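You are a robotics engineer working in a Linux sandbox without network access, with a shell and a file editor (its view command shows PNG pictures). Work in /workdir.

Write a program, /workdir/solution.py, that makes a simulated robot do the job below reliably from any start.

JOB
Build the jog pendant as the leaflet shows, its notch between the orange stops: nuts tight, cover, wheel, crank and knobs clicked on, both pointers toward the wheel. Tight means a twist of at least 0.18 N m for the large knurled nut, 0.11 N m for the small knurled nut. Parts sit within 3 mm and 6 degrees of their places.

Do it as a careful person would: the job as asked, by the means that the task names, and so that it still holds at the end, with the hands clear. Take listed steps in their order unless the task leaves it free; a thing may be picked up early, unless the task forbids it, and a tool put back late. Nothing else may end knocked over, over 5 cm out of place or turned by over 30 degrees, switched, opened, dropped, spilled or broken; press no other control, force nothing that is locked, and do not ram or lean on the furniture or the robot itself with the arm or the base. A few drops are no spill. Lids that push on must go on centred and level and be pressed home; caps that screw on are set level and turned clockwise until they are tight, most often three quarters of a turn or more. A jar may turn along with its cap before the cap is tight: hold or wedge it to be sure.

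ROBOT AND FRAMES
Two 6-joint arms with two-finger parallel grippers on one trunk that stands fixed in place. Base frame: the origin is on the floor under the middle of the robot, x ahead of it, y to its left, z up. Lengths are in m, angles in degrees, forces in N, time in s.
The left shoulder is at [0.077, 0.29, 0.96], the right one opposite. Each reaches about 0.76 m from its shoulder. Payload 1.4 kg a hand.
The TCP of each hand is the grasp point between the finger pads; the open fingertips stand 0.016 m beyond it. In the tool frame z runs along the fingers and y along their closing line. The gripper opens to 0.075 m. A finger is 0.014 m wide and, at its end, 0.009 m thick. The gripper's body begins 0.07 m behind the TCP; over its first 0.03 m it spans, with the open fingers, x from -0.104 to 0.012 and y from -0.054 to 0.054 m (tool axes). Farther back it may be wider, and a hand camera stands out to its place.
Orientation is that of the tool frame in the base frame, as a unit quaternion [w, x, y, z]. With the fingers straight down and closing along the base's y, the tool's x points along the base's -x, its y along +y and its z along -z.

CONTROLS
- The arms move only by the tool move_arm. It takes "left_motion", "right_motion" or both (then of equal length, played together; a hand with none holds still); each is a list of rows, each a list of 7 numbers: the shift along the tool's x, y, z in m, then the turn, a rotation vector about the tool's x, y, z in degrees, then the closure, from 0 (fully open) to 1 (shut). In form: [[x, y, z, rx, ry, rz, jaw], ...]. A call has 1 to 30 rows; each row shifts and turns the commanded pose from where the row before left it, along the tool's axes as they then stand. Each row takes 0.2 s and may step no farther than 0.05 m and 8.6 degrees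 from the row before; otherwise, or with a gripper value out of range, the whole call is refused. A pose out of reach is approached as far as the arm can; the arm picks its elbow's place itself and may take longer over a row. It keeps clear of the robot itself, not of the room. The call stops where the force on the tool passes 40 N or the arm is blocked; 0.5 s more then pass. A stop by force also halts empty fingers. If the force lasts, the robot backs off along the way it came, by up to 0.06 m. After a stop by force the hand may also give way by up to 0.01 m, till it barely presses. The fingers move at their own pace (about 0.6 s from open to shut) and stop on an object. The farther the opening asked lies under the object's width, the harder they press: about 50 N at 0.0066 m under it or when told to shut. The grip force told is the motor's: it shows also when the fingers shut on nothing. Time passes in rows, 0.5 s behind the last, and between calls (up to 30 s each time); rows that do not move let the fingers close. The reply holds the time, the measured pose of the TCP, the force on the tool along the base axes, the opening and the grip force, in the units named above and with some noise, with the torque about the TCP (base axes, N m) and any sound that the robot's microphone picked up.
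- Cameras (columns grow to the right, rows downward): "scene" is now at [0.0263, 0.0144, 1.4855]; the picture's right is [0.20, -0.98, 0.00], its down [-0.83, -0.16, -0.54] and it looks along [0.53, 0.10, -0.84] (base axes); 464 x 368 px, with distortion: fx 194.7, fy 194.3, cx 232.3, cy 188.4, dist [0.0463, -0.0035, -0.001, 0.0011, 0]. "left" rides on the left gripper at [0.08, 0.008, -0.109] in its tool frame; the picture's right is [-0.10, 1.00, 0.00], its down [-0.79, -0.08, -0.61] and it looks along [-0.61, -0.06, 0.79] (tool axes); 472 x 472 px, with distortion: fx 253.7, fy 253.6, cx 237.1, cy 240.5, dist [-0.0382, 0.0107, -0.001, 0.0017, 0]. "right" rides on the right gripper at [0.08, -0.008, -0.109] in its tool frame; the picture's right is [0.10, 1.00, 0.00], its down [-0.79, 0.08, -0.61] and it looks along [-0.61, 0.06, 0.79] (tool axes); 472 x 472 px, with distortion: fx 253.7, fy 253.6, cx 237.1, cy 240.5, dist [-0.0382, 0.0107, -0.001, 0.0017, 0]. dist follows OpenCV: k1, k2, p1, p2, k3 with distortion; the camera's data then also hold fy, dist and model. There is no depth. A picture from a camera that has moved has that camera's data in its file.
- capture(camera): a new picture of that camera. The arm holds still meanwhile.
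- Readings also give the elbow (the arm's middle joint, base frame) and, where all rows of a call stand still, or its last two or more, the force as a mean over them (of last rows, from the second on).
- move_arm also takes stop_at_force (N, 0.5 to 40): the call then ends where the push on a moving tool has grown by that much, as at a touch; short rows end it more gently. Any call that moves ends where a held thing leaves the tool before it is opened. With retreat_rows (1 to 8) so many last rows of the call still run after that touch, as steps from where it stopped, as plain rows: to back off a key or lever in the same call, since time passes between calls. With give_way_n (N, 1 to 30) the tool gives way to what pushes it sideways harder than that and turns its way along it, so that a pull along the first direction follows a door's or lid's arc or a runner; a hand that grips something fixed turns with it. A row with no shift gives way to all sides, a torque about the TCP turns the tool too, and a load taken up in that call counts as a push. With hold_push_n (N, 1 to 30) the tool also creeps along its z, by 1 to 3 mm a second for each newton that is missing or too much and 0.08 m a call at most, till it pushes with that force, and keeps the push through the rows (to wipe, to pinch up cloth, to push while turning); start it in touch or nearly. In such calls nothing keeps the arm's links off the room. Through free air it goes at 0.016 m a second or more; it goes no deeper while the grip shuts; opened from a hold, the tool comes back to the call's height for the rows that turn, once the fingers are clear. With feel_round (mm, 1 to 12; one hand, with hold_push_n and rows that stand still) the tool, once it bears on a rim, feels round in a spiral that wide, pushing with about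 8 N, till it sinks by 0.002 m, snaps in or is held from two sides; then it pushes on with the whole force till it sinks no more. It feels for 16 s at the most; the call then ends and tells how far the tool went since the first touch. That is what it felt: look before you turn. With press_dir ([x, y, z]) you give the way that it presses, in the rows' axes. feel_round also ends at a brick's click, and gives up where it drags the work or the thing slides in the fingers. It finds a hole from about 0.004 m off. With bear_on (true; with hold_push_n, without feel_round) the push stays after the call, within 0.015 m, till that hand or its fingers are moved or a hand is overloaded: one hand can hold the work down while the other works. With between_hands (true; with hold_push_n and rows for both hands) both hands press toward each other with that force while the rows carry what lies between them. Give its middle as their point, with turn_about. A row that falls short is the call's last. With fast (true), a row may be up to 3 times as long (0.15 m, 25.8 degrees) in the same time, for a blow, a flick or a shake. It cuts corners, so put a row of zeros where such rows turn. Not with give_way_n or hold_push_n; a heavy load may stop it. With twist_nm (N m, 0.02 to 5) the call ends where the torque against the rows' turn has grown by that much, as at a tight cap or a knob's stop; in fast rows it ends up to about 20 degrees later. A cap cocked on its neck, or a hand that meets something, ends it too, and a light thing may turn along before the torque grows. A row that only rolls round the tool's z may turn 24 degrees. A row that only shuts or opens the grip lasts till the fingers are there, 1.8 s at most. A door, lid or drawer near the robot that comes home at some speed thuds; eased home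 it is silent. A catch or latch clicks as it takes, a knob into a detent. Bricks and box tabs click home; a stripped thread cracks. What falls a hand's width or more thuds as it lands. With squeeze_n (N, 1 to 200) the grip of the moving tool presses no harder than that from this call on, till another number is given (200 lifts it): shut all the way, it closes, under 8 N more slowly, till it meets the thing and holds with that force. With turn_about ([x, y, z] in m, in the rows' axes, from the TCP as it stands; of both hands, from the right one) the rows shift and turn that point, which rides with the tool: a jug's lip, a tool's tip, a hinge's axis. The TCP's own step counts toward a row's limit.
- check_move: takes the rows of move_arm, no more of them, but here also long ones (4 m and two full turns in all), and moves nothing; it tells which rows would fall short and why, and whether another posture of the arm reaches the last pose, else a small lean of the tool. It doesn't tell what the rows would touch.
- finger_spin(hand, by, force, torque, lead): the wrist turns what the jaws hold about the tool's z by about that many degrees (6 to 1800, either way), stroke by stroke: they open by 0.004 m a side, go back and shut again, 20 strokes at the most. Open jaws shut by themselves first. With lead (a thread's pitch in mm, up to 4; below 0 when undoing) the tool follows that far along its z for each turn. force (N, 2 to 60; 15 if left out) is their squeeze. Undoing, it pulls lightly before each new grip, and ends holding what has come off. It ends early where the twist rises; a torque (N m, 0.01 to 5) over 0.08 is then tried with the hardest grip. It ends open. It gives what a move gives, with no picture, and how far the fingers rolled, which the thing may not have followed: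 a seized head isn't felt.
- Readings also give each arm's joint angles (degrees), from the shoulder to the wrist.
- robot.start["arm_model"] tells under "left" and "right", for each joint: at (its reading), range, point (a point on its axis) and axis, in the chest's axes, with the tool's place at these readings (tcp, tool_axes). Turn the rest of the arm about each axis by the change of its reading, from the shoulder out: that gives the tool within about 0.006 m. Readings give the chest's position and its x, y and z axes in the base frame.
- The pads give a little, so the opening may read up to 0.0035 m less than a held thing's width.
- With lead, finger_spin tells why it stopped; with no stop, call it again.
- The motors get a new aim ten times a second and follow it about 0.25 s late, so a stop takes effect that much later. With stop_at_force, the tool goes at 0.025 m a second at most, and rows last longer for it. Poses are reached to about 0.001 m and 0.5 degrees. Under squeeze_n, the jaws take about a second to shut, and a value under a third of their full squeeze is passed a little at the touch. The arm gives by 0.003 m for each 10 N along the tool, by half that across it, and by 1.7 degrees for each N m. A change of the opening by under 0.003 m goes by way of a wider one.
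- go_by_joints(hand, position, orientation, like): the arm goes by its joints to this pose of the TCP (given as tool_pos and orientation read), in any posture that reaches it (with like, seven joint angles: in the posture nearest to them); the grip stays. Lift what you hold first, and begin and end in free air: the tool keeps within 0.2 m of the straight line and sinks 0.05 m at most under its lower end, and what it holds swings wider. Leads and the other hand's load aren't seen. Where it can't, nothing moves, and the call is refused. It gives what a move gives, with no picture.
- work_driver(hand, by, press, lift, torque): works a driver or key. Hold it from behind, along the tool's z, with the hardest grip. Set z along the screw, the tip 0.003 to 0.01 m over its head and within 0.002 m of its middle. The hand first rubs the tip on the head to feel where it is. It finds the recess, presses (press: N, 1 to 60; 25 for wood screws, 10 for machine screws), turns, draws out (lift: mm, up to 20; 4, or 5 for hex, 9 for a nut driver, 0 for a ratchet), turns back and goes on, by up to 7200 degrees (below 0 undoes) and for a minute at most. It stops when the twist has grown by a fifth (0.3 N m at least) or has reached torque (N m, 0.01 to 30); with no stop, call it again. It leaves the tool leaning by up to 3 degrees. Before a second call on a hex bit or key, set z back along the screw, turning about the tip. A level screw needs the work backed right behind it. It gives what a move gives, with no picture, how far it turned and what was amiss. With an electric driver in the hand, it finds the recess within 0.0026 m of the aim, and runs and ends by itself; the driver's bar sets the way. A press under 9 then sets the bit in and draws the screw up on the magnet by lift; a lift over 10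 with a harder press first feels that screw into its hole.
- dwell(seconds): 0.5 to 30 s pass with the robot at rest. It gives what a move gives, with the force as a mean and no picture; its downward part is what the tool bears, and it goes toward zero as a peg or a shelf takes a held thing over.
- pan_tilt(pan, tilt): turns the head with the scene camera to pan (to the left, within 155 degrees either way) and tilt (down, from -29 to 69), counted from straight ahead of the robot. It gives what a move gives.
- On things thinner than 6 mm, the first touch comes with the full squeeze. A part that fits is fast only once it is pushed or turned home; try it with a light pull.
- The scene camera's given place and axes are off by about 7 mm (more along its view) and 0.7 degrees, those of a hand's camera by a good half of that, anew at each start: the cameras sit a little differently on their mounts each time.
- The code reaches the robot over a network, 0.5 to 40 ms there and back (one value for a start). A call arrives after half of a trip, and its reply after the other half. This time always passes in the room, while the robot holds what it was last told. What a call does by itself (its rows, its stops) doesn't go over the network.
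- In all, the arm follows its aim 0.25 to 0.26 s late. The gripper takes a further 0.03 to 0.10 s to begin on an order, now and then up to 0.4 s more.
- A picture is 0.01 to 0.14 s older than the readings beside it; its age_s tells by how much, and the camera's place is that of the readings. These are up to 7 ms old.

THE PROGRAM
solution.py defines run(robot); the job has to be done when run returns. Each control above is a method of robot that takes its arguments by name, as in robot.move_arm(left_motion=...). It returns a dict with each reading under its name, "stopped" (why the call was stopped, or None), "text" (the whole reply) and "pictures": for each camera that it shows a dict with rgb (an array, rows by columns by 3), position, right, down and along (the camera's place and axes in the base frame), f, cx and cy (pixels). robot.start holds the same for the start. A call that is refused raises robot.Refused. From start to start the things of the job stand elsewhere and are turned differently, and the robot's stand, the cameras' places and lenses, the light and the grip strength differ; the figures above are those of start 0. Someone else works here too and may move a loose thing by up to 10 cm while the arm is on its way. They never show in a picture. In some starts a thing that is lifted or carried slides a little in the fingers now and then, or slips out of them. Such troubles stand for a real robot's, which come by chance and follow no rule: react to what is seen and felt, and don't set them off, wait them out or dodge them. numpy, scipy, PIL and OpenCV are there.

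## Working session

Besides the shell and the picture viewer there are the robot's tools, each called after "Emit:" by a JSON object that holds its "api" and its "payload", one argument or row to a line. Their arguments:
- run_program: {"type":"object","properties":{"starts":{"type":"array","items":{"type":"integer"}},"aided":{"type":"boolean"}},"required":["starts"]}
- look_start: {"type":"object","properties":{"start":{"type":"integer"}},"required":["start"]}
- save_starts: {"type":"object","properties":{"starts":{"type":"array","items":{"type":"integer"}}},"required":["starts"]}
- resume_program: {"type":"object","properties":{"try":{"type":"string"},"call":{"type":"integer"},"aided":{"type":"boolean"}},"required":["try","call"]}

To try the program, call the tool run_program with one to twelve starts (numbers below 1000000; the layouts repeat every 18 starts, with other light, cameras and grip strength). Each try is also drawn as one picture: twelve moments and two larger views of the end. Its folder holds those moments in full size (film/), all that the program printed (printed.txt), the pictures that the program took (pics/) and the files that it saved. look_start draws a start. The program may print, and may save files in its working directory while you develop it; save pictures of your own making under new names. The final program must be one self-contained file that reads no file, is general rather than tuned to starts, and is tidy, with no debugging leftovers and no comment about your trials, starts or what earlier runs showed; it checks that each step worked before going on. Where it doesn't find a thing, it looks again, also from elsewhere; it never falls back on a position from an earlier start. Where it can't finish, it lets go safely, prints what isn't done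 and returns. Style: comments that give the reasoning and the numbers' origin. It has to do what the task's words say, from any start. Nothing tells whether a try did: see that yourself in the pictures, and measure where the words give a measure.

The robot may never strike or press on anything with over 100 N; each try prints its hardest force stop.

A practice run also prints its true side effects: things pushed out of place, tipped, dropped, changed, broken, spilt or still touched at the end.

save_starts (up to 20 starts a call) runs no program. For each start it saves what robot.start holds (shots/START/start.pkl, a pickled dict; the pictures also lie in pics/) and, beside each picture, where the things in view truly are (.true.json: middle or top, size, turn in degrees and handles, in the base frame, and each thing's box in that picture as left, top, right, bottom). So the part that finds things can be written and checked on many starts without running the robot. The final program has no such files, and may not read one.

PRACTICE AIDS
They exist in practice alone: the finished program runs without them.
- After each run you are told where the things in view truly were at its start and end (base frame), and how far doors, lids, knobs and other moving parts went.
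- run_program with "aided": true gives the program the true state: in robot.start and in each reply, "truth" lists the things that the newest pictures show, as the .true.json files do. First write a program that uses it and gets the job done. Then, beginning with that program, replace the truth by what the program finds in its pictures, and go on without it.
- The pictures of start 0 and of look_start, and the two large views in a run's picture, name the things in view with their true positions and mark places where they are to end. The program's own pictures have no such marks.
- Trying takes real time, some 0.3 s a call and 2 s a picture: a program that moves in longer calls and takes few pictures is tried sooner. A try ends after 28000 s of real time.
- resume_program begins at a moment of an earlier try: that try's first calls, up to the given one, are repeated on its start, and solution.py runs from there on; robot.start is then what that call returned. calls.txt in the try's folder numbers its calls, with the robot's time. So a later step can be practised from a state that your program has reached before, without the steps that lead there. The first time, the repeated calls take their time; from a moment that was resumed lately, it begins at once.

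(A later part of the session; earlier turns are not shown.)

```bash
cd /workdir && cat src/d_view.py src/df_find.py
```

```text
# ---------------------------------------------------------------------------
# Pictures, and fitting shapes to their edges.
# ---------------------------------------------------------------------------

# Ranges of log brightness, greenness and warmth against the mat's, which takes out light and colour cast.
COLOURS = {
    "mat": ((-0.7, 0.4), (-0.035, 0.05), (-0.08, 0.08)),
    "black": ((-9, -0.65), (-0.2, -0.05), (-0.2, 0.15)),
    "slate": ((-0.75, -0.25), (-0.16, -0.07), (-0.06, 0.03)),
    "grey": ((-0.7, 0.0), (-0.16, -0.07), (-0.06, 0.03)),
    "metal": ((-0.75, 9), (-0.18, -0.07), (-0.1, 0.16)),
    "mirror": ((-2.2, 9), (-0.18, -0.07), (-0.1, 0.18)),
    "pale": ((0.05, 9), (-0.18, -0.05), (-0.4, 0.2)),
    "green": ((-9, -0.2), (0.12, 9), (-0.6, 0.1)),
    "navy": ((-9, -0.35), (-0.2, 0.05), (-9, -0.35)),
    "blue": ((-0.45, 0.4), (-0.2, 0.1), (-9, -0.45)),
    "brass": ((-1.2, 9), (-0.06, 0.2), (0.25, 1.1)),
    "orange": ((-1.2, 0.4), (-0.35, 0.05), (0.9, 9)),
    "red": ((-9, 0.2), (-9, -0.22), (0.3, 9)),
}
COLOUR_SOFTNESS = (0.2, 0.03, 0.08)


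def distinctness(slope, level):
    """Relative contrast, saturating, so that faint edges on black count and glints do not dominate."""
    contrast = np.maximum(slope - 1.2, 0) / (level + 25)     # 1.2 grey levels a pixel is grain
    return contrast / (contrast + 0.08)


def sample(image, uv):
    return cv2.remap(image, np.float32(uv), None, cv2.INTER_LINEAR, borderMode=cv2.BORDER_REPLICATE)


class View:
    """A hand camera's picture, with the best known pose of the camera and of the gripper before it."""

    def __init__(self, picture, cam, gripper):
        self.f = vec(picture["f"], picture.get("fy", picture["f"]))
        self.centre = vec(picture["cx"], picture["cy"])
        self.dist = vec(*picture.get("dist", [0] * 5))
        self.image = cv2.GaussianBlur(picture["rgb"].astype(np.float32), (0, 0), 0.6)
        self.size = vec(*self.image.shape[1::-1])
        self.cam = cam
        self.gripper = gripper      # (shape, pose in the camera's frame), the two fingers first
        self.colours = {}

    @property
    def eye(self):
        return self.cam[:3, 3]

    def pixels(self, points):
        p = (points - self.eye) @ self.cam[:3, :3]
        depth = np.maximum(p[..., 2], 1.0)
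        x, y = p[..., 0] / depth, p[..., 1] / depth
        r2 = np.minimum(x * x + y * y, 4.0)
        k1, k2, p1, p2, k3 = self.dist
        gain = 1 + r2 * (k1 + r2 * (k2 + r2 * k3))
        return self.centre + self.f * np.stack([x * gain + 2 * p1 * x * y + p2 * (r2 + 2 * x * x),
                                                y * gain + 2 * p2 * x * y + p1 * (r2 + 2 * y * y)], -1)

    def rays(self, uv):
        flat = cv2.undistortPoints(np.float64((uv - self.centre) / self.f)[:, None], np.eye(3), self.dist)[:, 0]
        return np.c_[flat, np.ones(len(flat))] @ self.cam[:3, :3].T

    def clear(self):
        """1 where the gripper leaves the view free."""
        clear = np.ones(self.image.shape[:2], np.float32)
        for shape, T in self.gripper:
            for corners in shape.hulls:
                outline = cv2.convexHull(self.pixels(apply(self.cam @ T, corners)).astype(np.int32))
                cv2.fillConvexPoly(clear, outline, 0)
        return cv2.erode(clear, np.ones((7, 7)))

    def tone(self):
        """Each pixel's log brightness, greenness and warmth, less the mat's."""
        r, g, b = np.moveaxis(np.log(self.image + 4), -1, 0)
        tone = np.stack([np.log(self.image.mean(axis=-1) + 1), g - (r + b) / 2, r - b], -1)
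        # The fingers are a known grey, which tells roughly how the mat must look; then the mat tells it itself.
        backs = [apply(self.cam @ T, [(5.8, side * (0.5 - z / 6), z) for z in range(-45, -10, 3)])
                 for side, (_, T) in zip((-1, 1), self.gripper)]
        mat = np.median(sample(tone, self.pixels(np.array(backs))).reshape(-1, 3), axis=0) + (1.1, 0.08, -0.04)
        pixels = tone[::3, ::3][self.clear[::3, ::3] > 0]
        for window in ((0.7, 0.045, 0.09), (0.5, 0.03, 0.04)):
            near = (np.abs(pixels - mat) < window).all(axis=1)
            if near.sum() > 300:
                mat = np.median(pixels[near], axis=0)
        return tone - np.float32(mat)

    def colour(self, name):
        """How well each pixel fits the named colour (0 to 1)."""
        if name not in self.colours:
            low, high = np.float32(COLOURS[name]).T
            outside = np.maximum(np.maximum(low - self.tone, self.tone - high), 0) / np.float32(COLOUR_SOFTNESS)
            self.colours[name] = np.clip(1 - outside, 0, 1).prod(axis=-1)
        return self.colours[name]

    def edge_maps(self):
        """For each of eight directions, how distinct an edge runs within about a pixel."""
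        gx, gy = (cv2.Sobel(self.image, cv2.CV_32F, *d) / 8 for d in ((1, 0), (0, 1)))
        xx, xy, yy = (gx * gx).sum(2), (gx * gy).sum(2), (gy * gy).sum(2)
        strength = distinctness(np.sqrt(xx + yy), self.image.mean(axis=2))
        maps = []
        for angle in np.arange(8) * np.pi / 8:
            c, s = float(np.cos(angle)), float(np.sin(angle))
            aligned = (c * c * xx + 2 * c * s * xy + s * s * yy) / (xx + yy + 1e-6)
            maps.append(cv2.blur(strength * np.square(np.square(aligned)), (3, 3)))
        return np.array(maps)

    def sees(self, points, bodies=(), own=(), gripper=True):
        """Which points are in the picture and hidden by neither gripper, bodies nor their own shapes."""
        uv = self.pixels(points)
        seen = ((uv > 3) & (uv < self.size - 4)).all(axis=1)
        if not seen.any():
            return seen
        # The gripper is grown a little, since an edge next to its outline is blurred into that.
        screens = [(s, T, -0.08) for s, T in own] + [(s, T, -0.25) for s, T in bodies]
        if gripper and not sample(self.clear, uv[None, seen]).all():
            screens += [(s, self.cam @ T, 0.8) for s, T in self.gripper]
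        for shape, T, grow in screens:
            seen[seen] = ~shape.hides((points[seen] - T[:3, 3]) @ T[:3, :3], (self.eye - T[:3, 3]) @ T[:3, :3], grow)
        return seen

    def edges(self, own, bodies=(), gripper=True):
        """The visible edge points of the (shape, pose) pairs in own, their pixels and normals."""
        points, tangents = [], []
        for shape, T in own:
            p, t = shape.edges_from((self.eye - T[:3, 3]) @ T[:3, :3])
            points.append(apply(T, p))
            tangents.append(t @ T[:3, :3].T)
        points, tangents = np.vstack(points), np.vstack(tangents)
        side_on = np.abs((tangents * unit(points - self.eye)).sum(axis=1)) < 0.98
        keep = side_on & self.sees(points, bodies, own, gripper)
        points, tangents = points[keep], tangents[keep]
        uv = self.pixels(points)
        along = unit(self.pixels(points + 0.1 * tangents) - uv + 1e-12)
        return points, uv, along[:, ::-1] * (-1, 1)

    def steps(self, uv, normals, reach):
        """Where the picture has a step along each normal, and how distinct it is (0 to 1)."""
        offsets = np.arange(-reach - 1, reach + 1.01, 0.5)
        across = uv[:, None] + offsets[None, :, None] * normals[:, None]
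        left, middle, right = (sample(self.image, across + k * (normals[:, ::-1] * (1, -1))[:, None])
                               for k in (-1.2, 0, 1.2))
        profile = (left + middle + right) / 3
        slope = np.linalg.norm(profile[:, 2:] - profile[:, :-2], axis=2)
        a, b, c = slope[:, :-2], slope[:, 1:-1], slope[:, 2:]
        peak = (b >= a) & (b > c)
        at = offsets[2:-2] + 0.25 * peak * (a - c) / np.minimum(a - 2 * b + c, -1e-6)
        askew = np.linalg.norm(right - left, axis=2)[:, 2:-2] / 2.4 / (b + 1e-6)     # the step runs another way
        return at, peak * distinctness(b, profile[:, 2:-2].mean(axis=2)) / (1 + (askew / 0.5) ** 4)


def spread(*sd, axes=None):
    """The information matrix of a pose with these standard deviations along and about the axes."""
    R = np.kron(np.eye(2), np.eye(3) if axes is None else axes[:3, :3])
    return R @ np.diag(1 / np.square(sd)) @ R.T


class Fit:
    """A fitted pose T, the share of its edges that were found, and the pictures' information on it."""

    def __init__(self, T, support=0.0, count=0, information=np.zeros((6, 6))):
        self.T, self.support, self.count, self.information = T, support, count, information
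        self.quality = 0.0


SLACK = 2.0     # pixels by which two pictures may disagree, since the arm's pose is only known to a millimetre or two


def fit_edges(views, members, T, prior, bodies=(), reach=4.0, mean=None, gripper=True):
    """Move the rigid group of (shape, pose in the group) from T until its edges lie on the pictures'.

    Each edge point is drawn to the steps near it, within a range that shrinks from reach to a pixel.
    The prior (an information matrix) ties the pose to mean, which is T unless given. The pose is that
    in the first view; the others may shift by their slack.
    """
    mean, slips = T if mean is None else mean, np.zeros((len(views), 2))
    for search in [reach / 2 ** k for k in range(4) if reach / 2 ** k > 3] + [3.0]:
        tracks = []
        for k, view in enumerate(views):
            points, uv, normals = view.edges([(s, T @ M) for s, M in members], bodies, gripper)
            if len(points) >= 6:
                pull = np.column_stack([((view.pixels(points + 0.01 * e) - uv) * normals).sum(1) / 0.01
                                        for e in (X, Y, Z)])
                tracks.append((k, apply(inv(T), points), uv + slips[k], normals, pull,
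                               *view.steps(uv + slips[k], normals, search)))
        if not tracks:
            return Fit(T)
        for sigma in np.geomspace(search / 2, max(0.7, search / 4), 5):
            H, g, found, slip_steps = np.zeros((6, 6)), np.zeros(6), [], []
            for k, local, uv, normals, pull, at, strength in tracks:
                points = apply(T, local)
                off = at - ((views[k].pixels(points) + slips[k] - uv) * normals).sum(1)[:, None]
                share = strength * np.exp(-0.5 * (off / sigma) ** 2)
                total = share.sum(1)
                found.append(total / (total + 0.25))
                # Neighbouring points err together, so each counts for 2 px rather than its own 0.4.
                J = np.c_[pull, np.radians(cross(points - T[:3, 3], pull)), normals]
                A, b = (J.T * found[-1]) @ J, J.T @ (found[-1] * (share * off).sum(1) / (total + 1e-9))
                stiffness = 1 / SLACK ** 2 if k else 1e6
                give = np.linalg.inv(A[6:, 6:] + stiffness * np.eye(2))
                slip_steps.append((k, give @ (b[6:] - stiffness * slips[k]), give @ A[6:, :6]))
                H += A[:6, :6] - A[:6, 6:] @ slip_steps[-1][2]
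                g += b[:6] - A[:6, 6:] @ slip_steps[-1][1]
            step = np.linalg.solve(H + prior, g - prior @ gap(T, mean))
            T = nudged(T, step)
            for k, own, coupled in slip_steps:
                slips[k] += own - coupled @ step
    found = np.concatenate(found)
    fit = Fit(T, found.sum() / (len(found) + 4), len(found), H)
    fit.slip = np.square(slips / SLACK).sum()
    return fit


# ---------------------------------------------------------------------------
# Finding things by colour and outline.
# ---------------------------------------------------------------------------

def slide(layers, which, uv, shifts):
    """The mean of layers[which] at the pixels uv, for each of the pixel shifts."""
    at = np.round(uv[:, None] + shifts).astype(int)
    return layers[which[:, None], at[..., 1].clip(0, layers.shape[1] - 1),
                  at[..., 0].clip(0, layers.shape[2] - 1)].mean(axis=0)


def colour_scores(view, own, bodies=(), shifts=np.zeros((1, 2))):
    """How well the paints of the (shape, pose) pairs agree with the picture: each group has to."""
    groups = [(colour, apply(T, spots)) for shape, T in own for colour, spots in shape.paints]
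    if not groups:
        return np.ones(len(shifts))
    spots, logs = np.vstack([spots for _, spots in groups]), []
    uv, seen = view.pixels(spots), view.sees(spots, bodies, own)
    group = np.repeat(np.arange(len(groups)), [len(spots) for _, spots in groups])
    for k in np.unique(group[seen]):
        mine = uv[seen & (group == k)]
        logs.append(np.log(0.1 + 0.9 * slide(view.colour(groups[k][0])[None], np.zeros(len(mine), int), mine, shifts)))
    return np.exp(np.mean(logs, axis=0)) if logs else np.full(len(shifts), 0.6)


def best_matches(views, members, poses, reach, bodies=(), gripper=True, axes=np.eye(3)):
    """The poses, each slid along the first two axes by up to reach mm to where it matches best; best first."""
    pixel = np.linalg.norm(poses[0][:3, 3] - views[0].eye) / views[0].f[0]
    count = int(np.clip(reach / pixel / 1.3, 2, 20))
    moves = np.mgrid[-count:count + 1, -count:count + 1].reshape(2, -1).T * reach / count @ axes[:3, :2].T
    matches = []
    for T in poses:
        own, total = [(s, T @ M) for s, M in members], np.zeros(len(moves))
        for view in views:
            points, uv, normals = view.edges(own, bodies, gripper)
            if len(uv) >= 10:
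                every, middle = len(uv) // 130 + 1, points.mean(axis=0)
                directions = np.round(np.arctan2(normals[:, 1], normals[:, 0]) / (np.pi / 8)).astype(int) % 8
                shifts = view.pixels(middle + moves) - view.pixels(middle)
                scores = slide(view.edge_maps, directions[::every], uv[::every], shifts)
                scores = scores * np.sqrt(colour_scores(view, own, bodies, shifts)) * len(uv) / (len(uv) + 4)
                if view is not views[0]:
                    scores = cv2.dilate(scores.reshape(2 * count + 1, -1), np.ones((3, 3))).ravel()
                total += scores
        matches.append((total.max(), shifted(T, moves[total.argmax()])))
    return [T for _, T in sorted(matches, key=lambda m: -m[0])]


def locate(views, shape, poses, prior, reach, bodies=(), tries=3, mean=None, search=4.0):
    """The best fit of a shape that lies near one of the poses, with its quality (0 to about 0.7)."""
    best = Fit(poses[0])
    for T in best_matches(views, [(shape, pose())], poses, reach, bodies)[:tries]:
        fit = fit_edges(views, [(shape, pose())], T, prior, bodies, search, mean)
        if fit.count:
            colours = np.mean([colour_scores(view, [(shape, fit.T)], bodies)[0] for view in views])
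            fit.quality = fit.support * np.sqrt(colours) - 0.01 * fit.slip
        if fit.quality > best.quality:
            best = fit
    return best


def find_cradle(view):
    """The cradle's fit, found by its four orange stops, whose spread in the picture tells the distance."""
    orange, best = (view.colour("orange") * view.clear > 0.7).astype(np.uint8), Fit(pose())
    count, clusters = cv2.connectedComponents(cv2.dilate(orange, np.ones((35, 35))))
    for k in range(1, count):
        uv = np.argwhere((clusters == k) & (orange > 0))[:, ::-1]
        if len(uv) < 60:
            continue
        rays = view.rays(uv)
        rays /= np.maximum(-rays[:, 2:], 0.1)
        spreads, axes = np.linalg.eigh(np.cov(rays[:, :2].T))
        yaw = np.degrees(np.arctan2(axes[1, 0], axes[0, 0]))
        # The stops' middle lies 71 mm from the cradle's and 20 mm up; they spread by 30 mm across.
        poses = [pose(view.eye + rays.mean(axis=0) * 30 * scale / np.sqrt(spreads[1]), yaw=yaw + flip + turn)
                 @ pose((71, 0, -20))
                 for flip in (0, 180) for turn in (-6, -3, 0, 3, 6) for scale in (0.9, 0.95, 1, 1.05, 1.1)]
        fit = locate([view], CRADLE.shape, poses, spread(20, 20, 20, 5, 5, 5), 12, tries=5, search=10)
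        best = max(best, fit, key=lambda fit: fit.quality)
    return best


class Plan:
    """The colours of several views, laid out as seen from above on level planes."""

    CELL = 2.5

    def __init__(self, views, low, high):
        self.views, self.layers = views, {}
        self.grid = np.stack(np.meshgrid(*[np.arange(a, b, self.CELL) for a, b in zip(low, high)], indexing="ij"), -1)
        self.region = np.ones(self.grid.shape[:2], bool)      # where proposals are made

    def mat_region(self):
        """The cells of the mat that shows round the origin, with the things on it filled in."""
        def disc(radius):
            return cv2.getStructuringElement(cv2.MORPH_ELLIPSE, (2 * int(radius / self.CELL) + 1,) * 2)
        mat = cv2.morphologyEx(np.uint8(self.layer("mat", 0) > 0.6), cv2.MORPH_OPEN, disc(5))
        mat = cv2.morphologyEx(np.pad(mat, 30), cv2.MORPH_CLOSE, disc(60))[30:-30, 30:-30]
        outline = max(cv2.findContours(mat.copy(), cv2.RETR_EXTERNAL, cv2.CHAIN_APPROX_SIMPLE)[0], key=cv2.contourArea)
        return cv2.drawContours(np.zeros_like(mat), [outline], 0, 1, -1) > 0

    def layer(self, colour, z):
        z = 3 * round(z / 3)
        if z not in self.layers:
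            points = np.dstack([self.grid, np.full(self.grid.shape[:2], z)])
            self.layers[z] = []
            for view in self.views:
                uv, ray = np.float32(view.pixels(points)), points - view.eye
                weight = cv2.remap(view.clear, uv, None, cv2.INTER_NEAREST) * (ray @ view.cam[:3, 2] > 20)
                # Near views from straight above count most: less is hidden in them.
                weight *= (ray[..., 2] / np.square(ray).sum(axis=2) * 300) ** 4
                self.layers[z].append((view, uv, weight))
        if (colour, z) not in self.layers:
            total = sum(w * cv2.remap(v.colour(colour), uv, None, cv2.INTER_LINEAR) for v, uv, w in self.layers[z])
            self.layers[colour, z] = np.float32((total + 2e-4) / (sum(w for _, _, w in self.layers[z]) + 1e-3))
        return self.layers[colour, z]

    def mean_over(self, colour, spots):
        """For each cell, the mean match of the colour at the spots, counted from that cell."""
        total = np.zeros(self.grid.shape[:2], np.float32)
        for x, y, z in spots:
            move = np.float32([[1, 0, -round(y / self.CELL)], [0, 1, -round(x / self.CELL)]])
            total += cv2.warpAffine(self.layer(colour, z), move, total.shape[::-1], flags=cv2.INTER_NEAREST)
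        return total / len(spots)

    def proposals(self, kind, count):
        """Up to count poses where the colours suggest such a thing in one of its stances."""
        best, which, poses = np.zeros(self.grid.shape[:2]), np.zeros(self.grid.shape[:2], int), []
        for stance in kind.stances:
            turn = kind.turn if tilt_of(stance) < 1 else 360 if tilt_of(stance) < 179 else kind.turn
            for yaw in np.arange(0, max(turn, 1), 7.5 if kind.radius > 50 else 22.5):
                T = pose(yaw=yaw) @ stance
                groups = [self.mean_over(colour, apply(T, spots)) for colour, spots in kind.shape.paints]
                colour, spots = kind.shape.paints[0]
                halo = halo_of(apply(T, kind.shape.corners), apply(T, spots)[:, 2].mean())
                score = np.prod(np.array(groups) + 0.05, axis=0) ** (1 / len(groups))
                score *= 1 - 0.8 * self.mean_over(colour, halo)
                which[score > best] = len(poses)
                best = np.maximum(best, score)
                poses.append(T)
        found, best = [], best * self.region
        top = best.max()
        while len(found) < count and best.max() > max(0.25, 0.5 * top):
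            cell = np.unravel_index(best.argmax(), best.shape)
            found.append(shifted(poses[which[cell]], np.r_[self.grid[cell], 0]))
            best[np.linalg.norm(self.grid - self.grid[cell], axis=2) < min(kind.radius, 25) + 3] = 0
        return found


def halo_of(corners, z, count=20):
    """Points at height z that run 5 mm outside the outline of the corners as seen from above."""
    outline = corners[ConvexHull(corners[:, :2]).vertices, :2]
    outline = np.vstack([outline, outline[:1]])
    run = np.r_[0, np.cumsum(np.linalg.norm(np.diff(outline, axis=0), axis=1))]
    at = (np.arange(count) + 0.5) / count * run[-1]
    here, ahead = (np.column_stack([np.interp(at + d, run, c) for c in outline.T]) for d in (0, 0.1))
    return np.c_[here + 5 * unit(ahead - here)[:, ::-1] * (1, -1), np.full(count, z)]


class Thing:
    """A thing on the bench: its pose, how uncertain that is, and where it is in the job."""

    def __init__(self, kind, T, covariance=None, quality=0.0):
        self.kind, self.T, self.quality = kind, T, quality
        self.covariance = np.linalg.inv(FLAT) if covariance is None else covariance
        self.fixed = False      # part of the assembly

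    @property
    def body(self):
        return self.kind.shape, self.T

    @property
    def middle(self):
        return apply(self.T, self.kind.middle)

    @property
    def corners(self):
        return apply(self.T, self.kind.shape.corners)

    def clashes(self, other):
        """Whether the two would have to be inside each other."""
        for a, b in ((self, other), (other, self)):
            points = np.vstack([a.middle] + [apply(a.T, spots) for _, spots in a.kind.shape.paints])
            planes = b.kind.envelope
            depth = -(apply(inv(b.T), points) @ planes[:, :3].T + planes[:, 3]).max(axis=1)
            if depth[0] > 0.5 or (depth > -1).mean() > 0.4:
                return True
        return False


FLAT = spread(5, 5, 1.2, 0.4, 0.4, 6)       # a thing that stands on the mat
PROPPED = spread(5, 5, 5, 8, 8, 6)          # a thing that lies on another


def on_mat(kind, T):
    return shifted(T, -Z * apply(T, kind.shape.corners)[:, 2].min())


def turned(kind, T, axis_angle):
    """T turned about the thing's middle."""
    middle = apply(T, kind.middle)
    return pose(middle, rot(axis_angle)) @ shifted(T, -middle)


def examine(views, kind, guess, bodies=(), reach=12.0):
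    """The Thing of this kind that the views show near the guess: on the mat, or else propped up."""
    if kind.turn == 0 and tilt_of(guess) < 45:
        yaws = [0]
    elif kind.radius > 50:
        yaws = [flip + d for flip in range(0, kind.turn, 180) for d in (-4, 0, 4)]
    else:
        yaws = np.arange(0, kind.turn or 360, 15)
    prior = FLAT
    fit = locate(views, kind.shape, [on_mat(kind, turned(kind, guess, Z * yaw)) for yaw in yaws], prior, reach, bodies)
    if kind.may_lean and fit.quality > 0.15:
        base = fit.T if fit.quality > 0.3 else guess
        poses = [shifted(on_mat(kind, base), Z * z) for z in (8, 14)]
        poses += [on_mat(kind, turned(kind, base, rot(Z * way) @ X * tilt))
                  for tilt in (10, 20, 30) for way in range(0, 360, 45 if tilt < 15 else 30)]
        propped = locate(views, kind.shape, poses, PROPPED, reach, bodies, tries=5)
        if propped.quality > fit.quality + 0.015 and apply(propped.T, kind.shape.corners)[:, 2].min() > -5:
            fit, prior = propped, PROPPED
    thing = Thing(kind, fit.T, np.linalg.inv(prior + fit.information / 4), fit.quality)
    # A real thing has some mat round it, unlike its drawing on the leaflet or a patch of a larger thing.
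    halo, shows = halo_of(thing.corners, 0), []
    for view in views:
        seen = view.sees(halo, bodies, [thing.body])
        shows += list(sample(view.colour("mat"), view.pixels(halo)[None])[0, seen])
    thing.quality *= min(1.0, 0.6 + (np.sum(shows) + 1) / (len(shows) + 2))
    return thing


def best_views(views, kind, T, bodies, count, least=0.45):
    """The views that show most of the thing, and at least that share of it; the nearest first."""
    spots = apply(T, np.vstack([spots for _, spots in kind.shape.paints] + [kind.shape.points[::7]]))
    shares, distances = np.array([(v.sees(spots, bodies).mean(), np.linalg.norm(v.eye - T[:3, 3])) for v in views]).T
    worth = shares ** 3 / distances * (shares >= least) * (distances < 400)
    return [views[k] for k in np.argsort(worth)[::-1][:count] if worth[k] > max(worth) / 3]


def identify(plan, wanted, known):
    """The things of the wanted kinds (a kind is listed once for each) that the plan's views show."""
    found, wanted, candidates = [], list(wanted), []

    def judge(kind, T):
        bodies = [thing.body for thing in known + found]
        views = best_views(plan.views, kind, T, bodies, 2)
        return examine(views, kind, T, bodies) if views else Thing(kind, T)

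    for kind in dict.fromkeys(wanted):
        for T in plan.proposals(kind, wanted.count(kind) + 3):
            if not any(map(Thing(kind, T).clashes, known)):
                candidates.append(judge(kind, T))
    while candidates:
        thing = max(candidates, key=lambda thing: thing.quality)
        candidates.remove(thing)
        if thing.quality > 0.36 and thing.kind in wanted and not any(map(thing.clashes, known + found)):
            wanted.remove(thing.kind)
            found.append(thing)
    return found
```

```bash
cd /workdir && cat src/e_arm.py src/f_bench.py
```

```text
# ---------------------------------------------------------------------------
# The arms.
# ---------------------------------------------------------------------------

DOWN = np.diag([-1.0, 1.0, -1.0])     # fingers straight down, closing along the base's y
FULL_OPENING = 75.0
TIP = 17.3      # the fingertips touch 1.3 mm beyond the 16 mm of their outline


class Trouble(Exception):
    """A step cannot be done the way it was tried."""


def hand_pose(p, yaw=0.0, lean=0.0):
    """A tool pose with the fingers down, turned by yaw, their tips leaning away from the camera."""
    return pose(p, rot(Z * yaw) @ rot(-Y * lean) @ DOWN)


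def finger_shape(side):
    """One finger (inner face at y = 0) in the tool's frame, with the edges of its outline."""
    def mirrored(*points):
        return [(x, side * y, z) for x, y, z in points]
    s = Shape()
    inner = mirrored((5.4, 0.1, 16), (-5.4, 0.1, 16), (-16.95, 0, 3), (-42.3, 1.7, -25))
    outer = mirrored((5.4, 0.1, 16), (5.4, 2.85, 16), (5.7, 7.55, -11.3), (5.85, 21.5, -45))
    for chain in (inner, outer):
        for a, b in zip(chain, chain[1:]):
            s.line(a, b)
    s.solid(inner[:3] + outer[1:3] + mirrored((-5.4, 2.85, 16), (5.7, 0, -11.3), (-30, 0.5, -11.3), (-30, 7.5, -11.3)))
    s.solid(mirrored(*[(x, y, z) for z, back, thick in ((-11.3, -30, 7.55), (-70, -83, 32))
                       for x in (5.9, back) for y in (0.5, thick)]))
    return s


FINGERS = {side: finger_shape(side) for side in (-1, 1)}
PALM = Shape()
PALM.box(-104, 13, -75, 75, -140, -58, edges=False)


def fingers_at(opening):
    return [(FINGERS[side], pose(Y * side * opening / 2)) for side in FINGERS]


@functools.lru_cache(maxsize=None)
def hand_points(opening):
    """Points on the fingers, close together near the tips, and under the gripper's body and camera."""
    points = []
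    for z in (TIP, 14, 11, 8, 4, 0, -5, -11, -18, -26, -35, -45, -57):
        back, thick = (np.interp(z, (-70, -11.3, 16), values) for values in ((-83, -30, -5.4), (32, 7.6, 3.5)))
        for x, y in itertools.product(np.linspace(back, 5.8, min(8, int(2 - back / 2.5))), (0, thick)):
            points += [(x, side * (opening / 2 + y), z) for side in (-1, 1)]
    points += itertools.product(np.linspace(-104, 12, 9), np.linspace(-54, 54, 7), [-70])
    points += itertools.product((-104, -60), (-60, 0, 60), [-130])
    points += itertools.product((35, 60), (-35, 0, 35), [-105])
    points += itertools.product((80, 100), (-35, 0, 35), (-100, -135))
    return np.array(points, float)


class Link:
    """The robot, with its newest readings."""

    def __init__(self, robot):
        self.robot, self.state = robot, dict(robot.start)

    def call(self, name, **arguments):
        try:
            reply = getattr(self.robot, name)(**arguments)
        except self.robot.Refused as refusal:
            raise Trouble(f"{name} was refused: {refusal}") from None
        self.state.update(reply)
        return reply


def told_camera(picture):
    return pose(1000 * vec(*picture["position"]),
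                Rotation.from_matrix(np.array([picture[k] for k in ("right", "down", "along")]).T).as_matrix())


class Arm:
    """One arm, commanded in true poses of the cradle's frame.

    The readings are off by several degrees, which is modelled as an offset for each joint and a shift
    of the arm's foot. Both are fitted to pictures that show the cradle.
    """

    JOINTS = [0, 1, 3, 4, 5, 6]       # the third of the seven readings is a dummy
    # The first joint and the foot also take up the error in the first guess of the cradle's pose.
    ERROR_SPREAD = vec(5, 1, 1, 4, 4, 5, 40, 40, 30)
    PLAY = vec(0.15, 0.1, 0.12, 0.3, 0.3, 0.3, 0.5, 0.5, 0.5)     # what no such model explains

    def __init__(self, link, side):
        self.link, self.side = link, side
        model, chest = link.state["arm_model"][side], 1000 * vec(*link.state["chest position"])
        self.zero, self.range = (np.array(model[k], float)[self.JOINTS] for k in ("at", "range"))
        self.pivots = 1000 * np.array(model["point"])[self.JOINTS] + chest
        self.axes = unit(np.array(model["axis"], float)[self.JOINTS])
        self.home = pose(1000 * vec(*model["tcp"]) + chest,
                         Rotation.from_matrix(np.array(model["tool_axes"]).T).as_matrix())
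        self.mount = inv(self.home) @ told_camera(link.state["pictures"][side])
        self.base = pose()            # the robot's frame in the cradle's
        self.drift = pose()           # what the newest picture adds to the model, good near where it was taken
        self.errors, self.doubt, self.sightings = np.zeros(9), np.diag(self.ERROR_SPREAD ** 2), []
        self.span = FULL_OPENING      # the opening last asked for
        self.held, self.hold = None, None     # the thing in the fingers, and its pose in the tool's frame

    def read(self, name):
        return self.link.state[f"{self.side}_{name}"]

    def joints(self):
        return np.array(self.read("joint angles"), float)[self.JOINTS]

    def opening(self):
        return 1000 * self.read("opening")

    @property
    def shoulder(self):
        return apply(self.base, self.pivots[0] + self.errors[6:])

    def bearing(self, point):
        """The yaw of the line from the shoulder to the point."""
        return np.degrees(np.arctan2(*(point - self.shoulder)[1::-1]))

    def chain(self, q):
        """The tool's pose at these joint angles, with the joints' axes and pivots, in the robot's frame."""
        T, axes, pivots = np.eye(4), [], []
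        for axis, pivot, angle in zip(self.axes, self.pivots, q - self.zero):
            axes.append(T[:3, :3] @ axis)
            pivots.append(T[:3, :3] @ pivot + T[:3, 3])
            R = rot(axis * angle)
            T = T @ pose(pivot - R @ pivot, R)
        return T @ self.home, np.array(axes), np.array(pivots)

    def model(self, q):
        """The modelled tool pose, and how each error would move what rides with it at the cradle's origin."""
        T, axes, pivots = self.chain(q + self.errors[:6])
        foot = self.base @ pose(self.errors[6:])
        axes, pivots = axes @ foot[:3, :3].T, apply(foot, pivots)
        return foot @ T, np.block([[np.radians(cross(pivots, axes)).T, foot[:3, :3]], [axes.T, np.zeros((3, 3))]])

    def tool(self):
        return self.drift @ self.model(self.joints())[0]

    def solve(self, T, margin=3.0):
        """The joint readings that put the tool truly at T, or None where that is out of reach."""
        low, high = self.range[:, 0] + margin, self.range[:, 1] - margin
        low[2] += 3 * margin      # a nearly straight elbow sags and answers badly
        goal, weights = inv(self.drift @ self.base @ pose(self.errors[6:])) @ T, vec(1, 1, 1, 5, 5, 5)
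        out = goal[:3, 3] - 150 * goal[:3, 2] - self.pivots[0]
        q, last = vec(self.axes[0, 2] * np.degrees(np.arctan2(out[1], out[0])), 45, 70, 50, 90, 0), np.inf
        for k in range(30):
            now, axes, pivots = self.chain(q + self.errors[:6])
            miss = gap(goal, now) * weights
            size = np.linalg.norm(miss)
            if size < 0.02:
                q[5] = wrap(q[5])
                return q if low[5] <= q[5] <= high[5] else None
            if k > 8 and size > 0.9 * last:
                break
            J = np.vstack([np.radians(cross(axes, now[:3, 3] - pivots)).T, axes.T]) * weights[:, None]
            step, last = np.linalg.solve(J.T @ J + 0.01 * np.eye(6), J.T @ miss), size
            q = q + step * min(1.0, 45 / np.abs(step).max())
            q[:5] = np.clip(q[:5], low[:5], high[:5])
        return None

    def uncertainty(self):
        """The covariance of the pose in which the cradle will appear to the camera."""
        J = self.model(self.joints())[1]
        return J @ (self.doubt + np.diag((2 * self.PLAY) ** 2)) @ J.T

    def learn(self, cradle, information):
        """Refit the errors with one more sighting: the cradle's pose in the tool's frame."""
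        self.sightings.append((self.joints(), cradle, np.linalg.inv(information / 4 + spread(*[50] * 6))))
        for _ in range(3):
            H = np.diag(1 / self.ERROR_SPREAD ** 2)
            g = -H @ self.errors
            for q, seen, covariance in self.sightings:
                T, J = self.model(q)
                miss, W = gap(pose(), T @ seen), np.linalg.inv(covariance + J * self.PLAY ** 2 @ J.T)
                if len(self.sightings) > 4:
                    W /= 1 + miss @ W @ miss / 30
                H, g = H + J.T @ W @ J, g + J.T @ W @ miss
            self.errors = self.errors + np.linalg.solve(H, g)
        self.doubt = np.linalg.inv(H)

    def view(self):
        picture = self.link.call("capture", camera=self.side)["pictures"][self.side]
        parts = fingers_at(self.opening()) + [(PALM, pose())]
        return View(picture, self.tool() @ self.mount, [(shape, inv(self.mount) @ T) for shape, T in parts])

    def measure_mount(self):
        """Correct the camera's place on the gripper, which is told to only 4 mm, by the fingers' outlines."""
        information = spread(6, 6, 6, 0.25, 0.25, 0.25)
        for span in (FULL_OPENING, 45, 20):
            self.jaws(span)
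            view, tool, fingers = self.view(), self.tool(), fingers_at(span)
            nearer = unit(view.eye - tool[:3, 3])
            starts = best_matches([view], fingers, [shifted(tool, nearer * d) for d in range(-18, 19, 3)], 14,
                                  gripper=False, axes=view.cam)
            fit = max((fit_edges([view], fingers, T, information, reach=6, mean=tool, gripper=False) for T in starts[:4]),
                      key=lambda fit: fit.support)
            if fit.support > 0.5:
                self.mount, information = inv(fit.T) @ view.cam, information + fit.information / 4
            dbg("mount", self.side, self.mount[:3, 3], fit.support, quiet=True)
        self.jaws(FULL_OPENING)

    def row(self, step=None):
        step = pose() if step is None else step
        return [float(v) for v in (*step[:3, 3] / 1000, *rotvec(step[:3, :3]), 1 - self.span / FULL_OPENING)]

    def send(self, rows, **options):
        """Play the rows; returns why the arm stopped early, or None."""
        for k in range(0, len(rows), 30):
            stopped = self.link.call("move_arm", **{f"{self.side}_motion": rows[k:k + 30]}, **options)["stopped"]
            if stopped:
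                return stopped
        return None

    def path(self, start, target, pace):
        """Read poses from one set of joint angles to another: straight, turning the way the joints allow."""
        turns = [self.chain(start + t * (target - start))[0] for t in np.linspace(0, 1, 7)]
        a, b = turns[0][:3, 3], turns[-1][:3, 3]
        turn = 6 * max(np.linalg.norm(gap(u, v)[3:]) for u, v in zip(turns, turns[1:]))
        count = int(max(np.linalg.norm(b - a) / pace, turn / 8.0)) + 1
        return [pose(a + t * (b - a), self.chain(start + t * (target - start))[0][:3, :3])
                for t in np.arange(count + 1) / count]

    def rows_to(self, poses, pace=35.0):
        """Rows through the true poses. They count from the readings, so a repeated move mends what sagged."""
        rows, q = [], self.joints()
        for goal in poses:
            target = self.solve(goal, margin=0.5)
            if target is None:
                raise Trouble(f"the {self.side} arm cannot reach {np.round(goal[:3, 3])}")
            path = self.path(q, target, pace)
            rows += [self.row(inv(a) @ b) for a, b in zip(path, path[1:])]
            q = target
        return rows

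    def move(self, *poses, pace=35.0, **options):
        return self.send(self.rows_to(poses, pace), **options)

    def jaws(self, span, **options):
        self.span = float(np.clip(span, 0, FULL_OPENING))
        return self.send([self.row()], **options)


# ---------------------------------------------------------------------------
# The bench: what lies where, and moving over it.
# ---------------------------------------------------------------------------

EXTENT = (-220, -440), (320, 480)       # the part of the bench, round the cradle, that the arms can reach


class Bench:
    def __init__(self, robot):
        self.link = Link(robot)
        self.arms = [Arm(self.link, side) for side in ("left", "right")]
        self.cradle = Thing(CRADLE, pose())
        self.cradle.fixed = True
        self.things = [self.cradle]
        self.room = None        # the outline of what is known to be free of walls and the leaflet
        self.mat = None         # the points of a grid at which the mat showed

    def bodies(self, *but):
        return [thing.body for thing in self.things if thing not in but]

    def loose(self, kind):
        return [thing for thing in self.things if thing.kind is kind and not thing.fixed]

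    def missing(self):
        return [kind for kind in LOOSE_KINDS
                for _ in range(kind.count - sum(thing.kind is kind for thing in self.things))]

    # --- Looking

    def look(self, arm):
        """A picture, with its camera's pose tied to the cradle where enough of that shows."""
        arm.drift = pose()
        view, tool, covariance = arm.view(), arm.tool(), arm.uncertainty()
        if arm.held:
            arm.held.T = tool @ arm.hold
        bodies, doubt = self.bodies(self.cradle), np.sqrt(np.trace(covariance[:3, :3]))
        if len(view.edges([self.cradle.body], bodies)[0]) > 50:
            fit = locate([view], CRADLE.shape, [pose()], np.linalg.inv(covariance), 2 * doubt + 2, bodies,
                         mean=pose(), search=10 if len(arm.sightings) < 6 else 5)
            if fit.quality > 0.46:
                if not arm.held and all(np.abs(q - arm.joints()).max() > 8 for q, _, _ in arm.sightings):
                    arm.learn(inv(tool) @ fit.T, fit.information)
                view.cam = inv(fit.T) @ view.cam
                arm.drift = inv(fit.T) @ tool @ inv(arm.tool())
            dbg("look", arm.side, fit=fit, off=gap(view.cam @ inv(arm.mount), tool), quiet=True)
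        dbg("look ", view=view, quiet=True)
        if arm.held:
            arm.held.T = arm.tool() @ arm.hold
        return view

    def vantage(self, arm, target, distance, turn=0.0, above=18.0):
        """A pose from which the camera sees the target that many degrees above the fingers, or None."""
        sight = rot(Y * above) @ unit(Z * TIP - arm.mount[:3, 3])
        for lean, share in itertools.product((0, 10, 20, 30, 40), (1, 0.5, 0)):
            R = hand_pose(Z, arm.bearing(target) + share * turn, lean)[:3, :3]
            tool = pose(target - R @ (distance * sight + arm.mount[:3, 3]), R)
            if self.overshoot(tool) < 0 and self.clearance(self.hand(arm, tool)) > 15 and arm.solve(tool) is not None:
                return tool
        return None

    def look_at(self, arm, target, distance, turns, above=18.0):
        views, last = [], None
        for turn in turns:
            tool = self.vantage(arm, target, distance, turn, above)
            if tool is not None and (last is None or np.linalg.norm(gap(tool, last)) > 10):
                self.travel(arm, tool)
                views.append(self.look(arm))
                last = tool
        return views

    def find_cradle(self):
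        """Make the cradle the origin. The hands start a good 0.2 m over the bench, and the head looks at it."""
        head = told_camera(self.link.state["pictures"]["scene"])
        for arm in self.arms:
            start = arm.tool()
            aim = apply(head, Z * (start[2, 3] - 220 - head[2, 3]) / head[2, 2])
            for x, y in ((-150, 0), (-270, 0), (-200, 130), (-200, -130), (-50, 0)):
                lookouts = [hand_pose((aim[0] + x - 2 * lean, aim[1] + y, start[2, 3]), 0, lean) for lean in (0, 15, 30)]
                for lookout in [T for T in lookouts if arm.solve(T) is not None][:1]:
                    self.clear_way(arm)
                    arm.move(lookout)
                    fit = find_cradle(arm.view())
                    dbg("cradle", fit.quality, fit.T[:3, 3], tilt_of(fit.T))
                    if fit.quality > 0.4:
                        seen = inv(arm.tool()) @ fit.T
                        for each in self.arms:
                            each.base = inv(pose(fit.T[:3, 3], yaw=yaw_of(fit.T)))
                        arm.learn(seen, fit.information)
                        return
        raise Trouble("the cradle was not found")

    def calibrate(self, arm):
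        """Learn the arm's errors from views of the cradle, and return these."""
        views, outward = [], 1 if arm.side == "left" else -1
        for x, distance, turn in ((0, 330, 0), (-20, 270, 0), (20, 260, -45), (0, 250, 45), (-30, 230, 90), (50, 230, 0)):
            tool = self.vantage(arm, X * x, distance, outward * turn)
            if tool is None:
                continue
            self.travel(arm, tool)
            if not views:
                arm.measure_mount()
            if not arm.sightings:
                fit = find_cradle(arm.view())
                if fit.quality < 0.4:
                    continue
                arm.learn(inv(arm.tool()) @ fit.T, fit.information)
            views.append(self.look(arm))
        if len(arm.sightings) < 3:
            raise Trouble(f"the {arm.side} hand's camera did not get a good sight of the cradle")
        return views

    def note_mat(self, views):
        """The mat marks the bench as free; so is the way from there to the robot's shoulders."""
        plan = Plan(views, *EXTENT)
        plan.region = plan.mat_region()
        known = np.vstack([plan.grid[plan.region]] + [arm.shoulder[:2] + (0, y) for arm in self.arms for y in (-90, 90)])
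        self.room = ConvexHull(known).equations
        self.mat = plan.grid[::6, ::6][plan.region[::6, ::6]]

    def survey(self, shift=(0, 0), turn=0.0):
        """Look over the whole mat, each arm over its own side, and take stock."""
        views = []
        for arm, side in zip(self.arms, (1, -1)):
            if not arm.sightings or len(arm.sightings) < 3:
                views += self.calibrate(arm)
                self.note_mat(views)
            for x, y in ((150, 60), (-30, 90), (-30, 210), (150, 190), (140, 310), (-30, 320)):
                views += self.look_at(arm, vec(x + shift[0], side * y + shift[1], 0), 260, [turn - side * 15])
                if y > 150:
                    self.note_mat(views)
        self.take_stock(views, *EXTENT)

    def take_stock(self, views, low, high):
        """Forget the things that the views show to be gone, and add the missing ones that they show."""
        for thing in [thing for thing in self.things if not thing.fixed and not any(a.held is thing for a in self.arms)]:
            bodies = self.bodies(thing)
            good = best_views(views, thing.kind, thing.T, bodies, 2, least=0.6)
            if good and locate(good, thing.kind.shape, [thing.T], PROPPED, 6, bodies).quality < 0.27:
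                dbg("gone", thing.kind.name, thing.middle)
                self.things.remove(thing)
        if self.missing() and views:
            plan = Plan(views, low, high)
            # Things may overhang the mat's edge, but those on the leaflet beyond it are only drawings.
            plan.region = (plan.grid @ self.room[:, :2].T + self.room[:, 2]).max(axis=-1) < 25
            found = identify(plan, self.missing(), self.things)
            self.things += found
            dbg("found", *[f"{t.kind.name[-5:]} {t.quality:.2f}" for t in found], "| missing", *[k.name for k in self.missing()])

    # --- Keeping clear

    def hand(self, arm, tool):
        """Points on the gripper and on what it holds, were the tool there."""
        points = hand_points(round(arm.opening()))
        if arm.held:
            points = np.vstack([points, apply(arm.hold, arm.held.kind.skin)])
        return apply(tool, points)

    def clearance(self, points, *but):
        """How far the points stay from the things, up to 30 mm."""
        least, low = 30.0, points[points[:, 2] < 130]
        for thing in self.things:
            if thing not in but and not any(arm.held is thing for arm in self.arms):
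                local = (low - thing.T[:3, 3]) @ thing.T[:3, :3]
                local = local[((local > thing.kind.shape.low - least) & (local < thing.kind.shape.high + least)).all(axis=1)]
                if len(local):
                    least = min(least, thing.kind.shape.distance(local).min())
        return least

    def overshoot(self, tool):
        """How far the hand and wrist would stand out of the known room, which widens upward as the leaflet leans."""
        if self.room is None:
            return -1.0
        wrist = [(x, y, z) for x, y in ((50, 0), (-50, 0), (0, 50), (0, -50)) for z in (-170, -240)]
        points = apply(tool, np.vstack([hand_points(FULL_OPENING)[::3], wrist]))
        out = (points[:, :2] @ self.room[:, :2].T + self.room[:, 2]).max(axis=1)
        return (out - np.minimum(15 + 0.25 * points[:, 2], 60)).max()

    def clear_way(self, arm):
        """Park the other arm, high up before its shoulder."""
        for other in self.arms:
            if other is not arm:
                self.park(other)

    def park(self, arm):
        other_side = 0 if arm.side == "left" else -40
        rest = arm.base @ hand_pose(arm.pivots[0] + arm.errors[6:] + (170, other_side, 30))
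        if np.linalg.norm(arm.tool()[:3, 3] - rest[:3, 3]) > 40:
            if arm.sightings:
                self.travel(arm, rest, alone=False)
            else:
                arm.move(rest)

    def raised(self, arm, tool, level):
        """The pose lifted till hand and load are at that level, and drawn in as far as the reach demands."""
        tool = shifted(tool, Z * max(0.0, level - self.hand(arm, tool)[:, 2].min()))
        inward = unit((arm.shoulder - tool[:3, 3]) * (1, 1, 0))
        for pull in range(0, 120, 10):
            if arm.solve(shifted(tool, inward * pull), margin=1.0) is not None:
                return shifted(tool, inward * pull)
        raise Trouble(f"the {arm.side} arm cannot rise over {np.round(tool[:3, 3])}")

    def travel(self, arm, goal, alone=True):
        """Up, over and down to the goal, no higher than needed: what slips out then falls least."""
        if alone:
            self.clear_way(arm)
        start = arm.tool()
        for level in (20, 35, 50, 70, 90, 120):
            ends = [self.raised(arm, T, level) for T in (start, goal)]
            q = [arm.solve(T, margin=1.0) for T in ends]
            way = [pose(ends[0][:3, 3] + t * (ends[1] - ends[0])[:3, 3], arm.model(q[0] + t * (q[1] - q[0]))[0][:3, :3])
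                   for t in np.linspace(0, 1, int(np.linalg.norm(gap(*ends)) / 12) + 2)]
            if all(self.clearance(self.hand(arm, T)) > 12 for T in way):
                break
        stops = [T for T, plain in zip(ends, (start, goal)) if np.linalg.norm(gap(T, plain)) > 1]
        # The arm cuts corners, so it pauses at them; and it comes down only from where it was meant to get.
        for k, T in enumerate(stops + [goal]):
            if k == len(stops) > 0 and np.linalg.norm(gap(arm.tool(), stops[-1])[:3]) > 4:
                arm.move(stops[-1])
            stopped = arm.move(T, pace=25.0 if arm.held else 40.0)
            if stopped:
                raise Trouble(f"the {arm.side} arm was stopped on its way: {stopped}")
```

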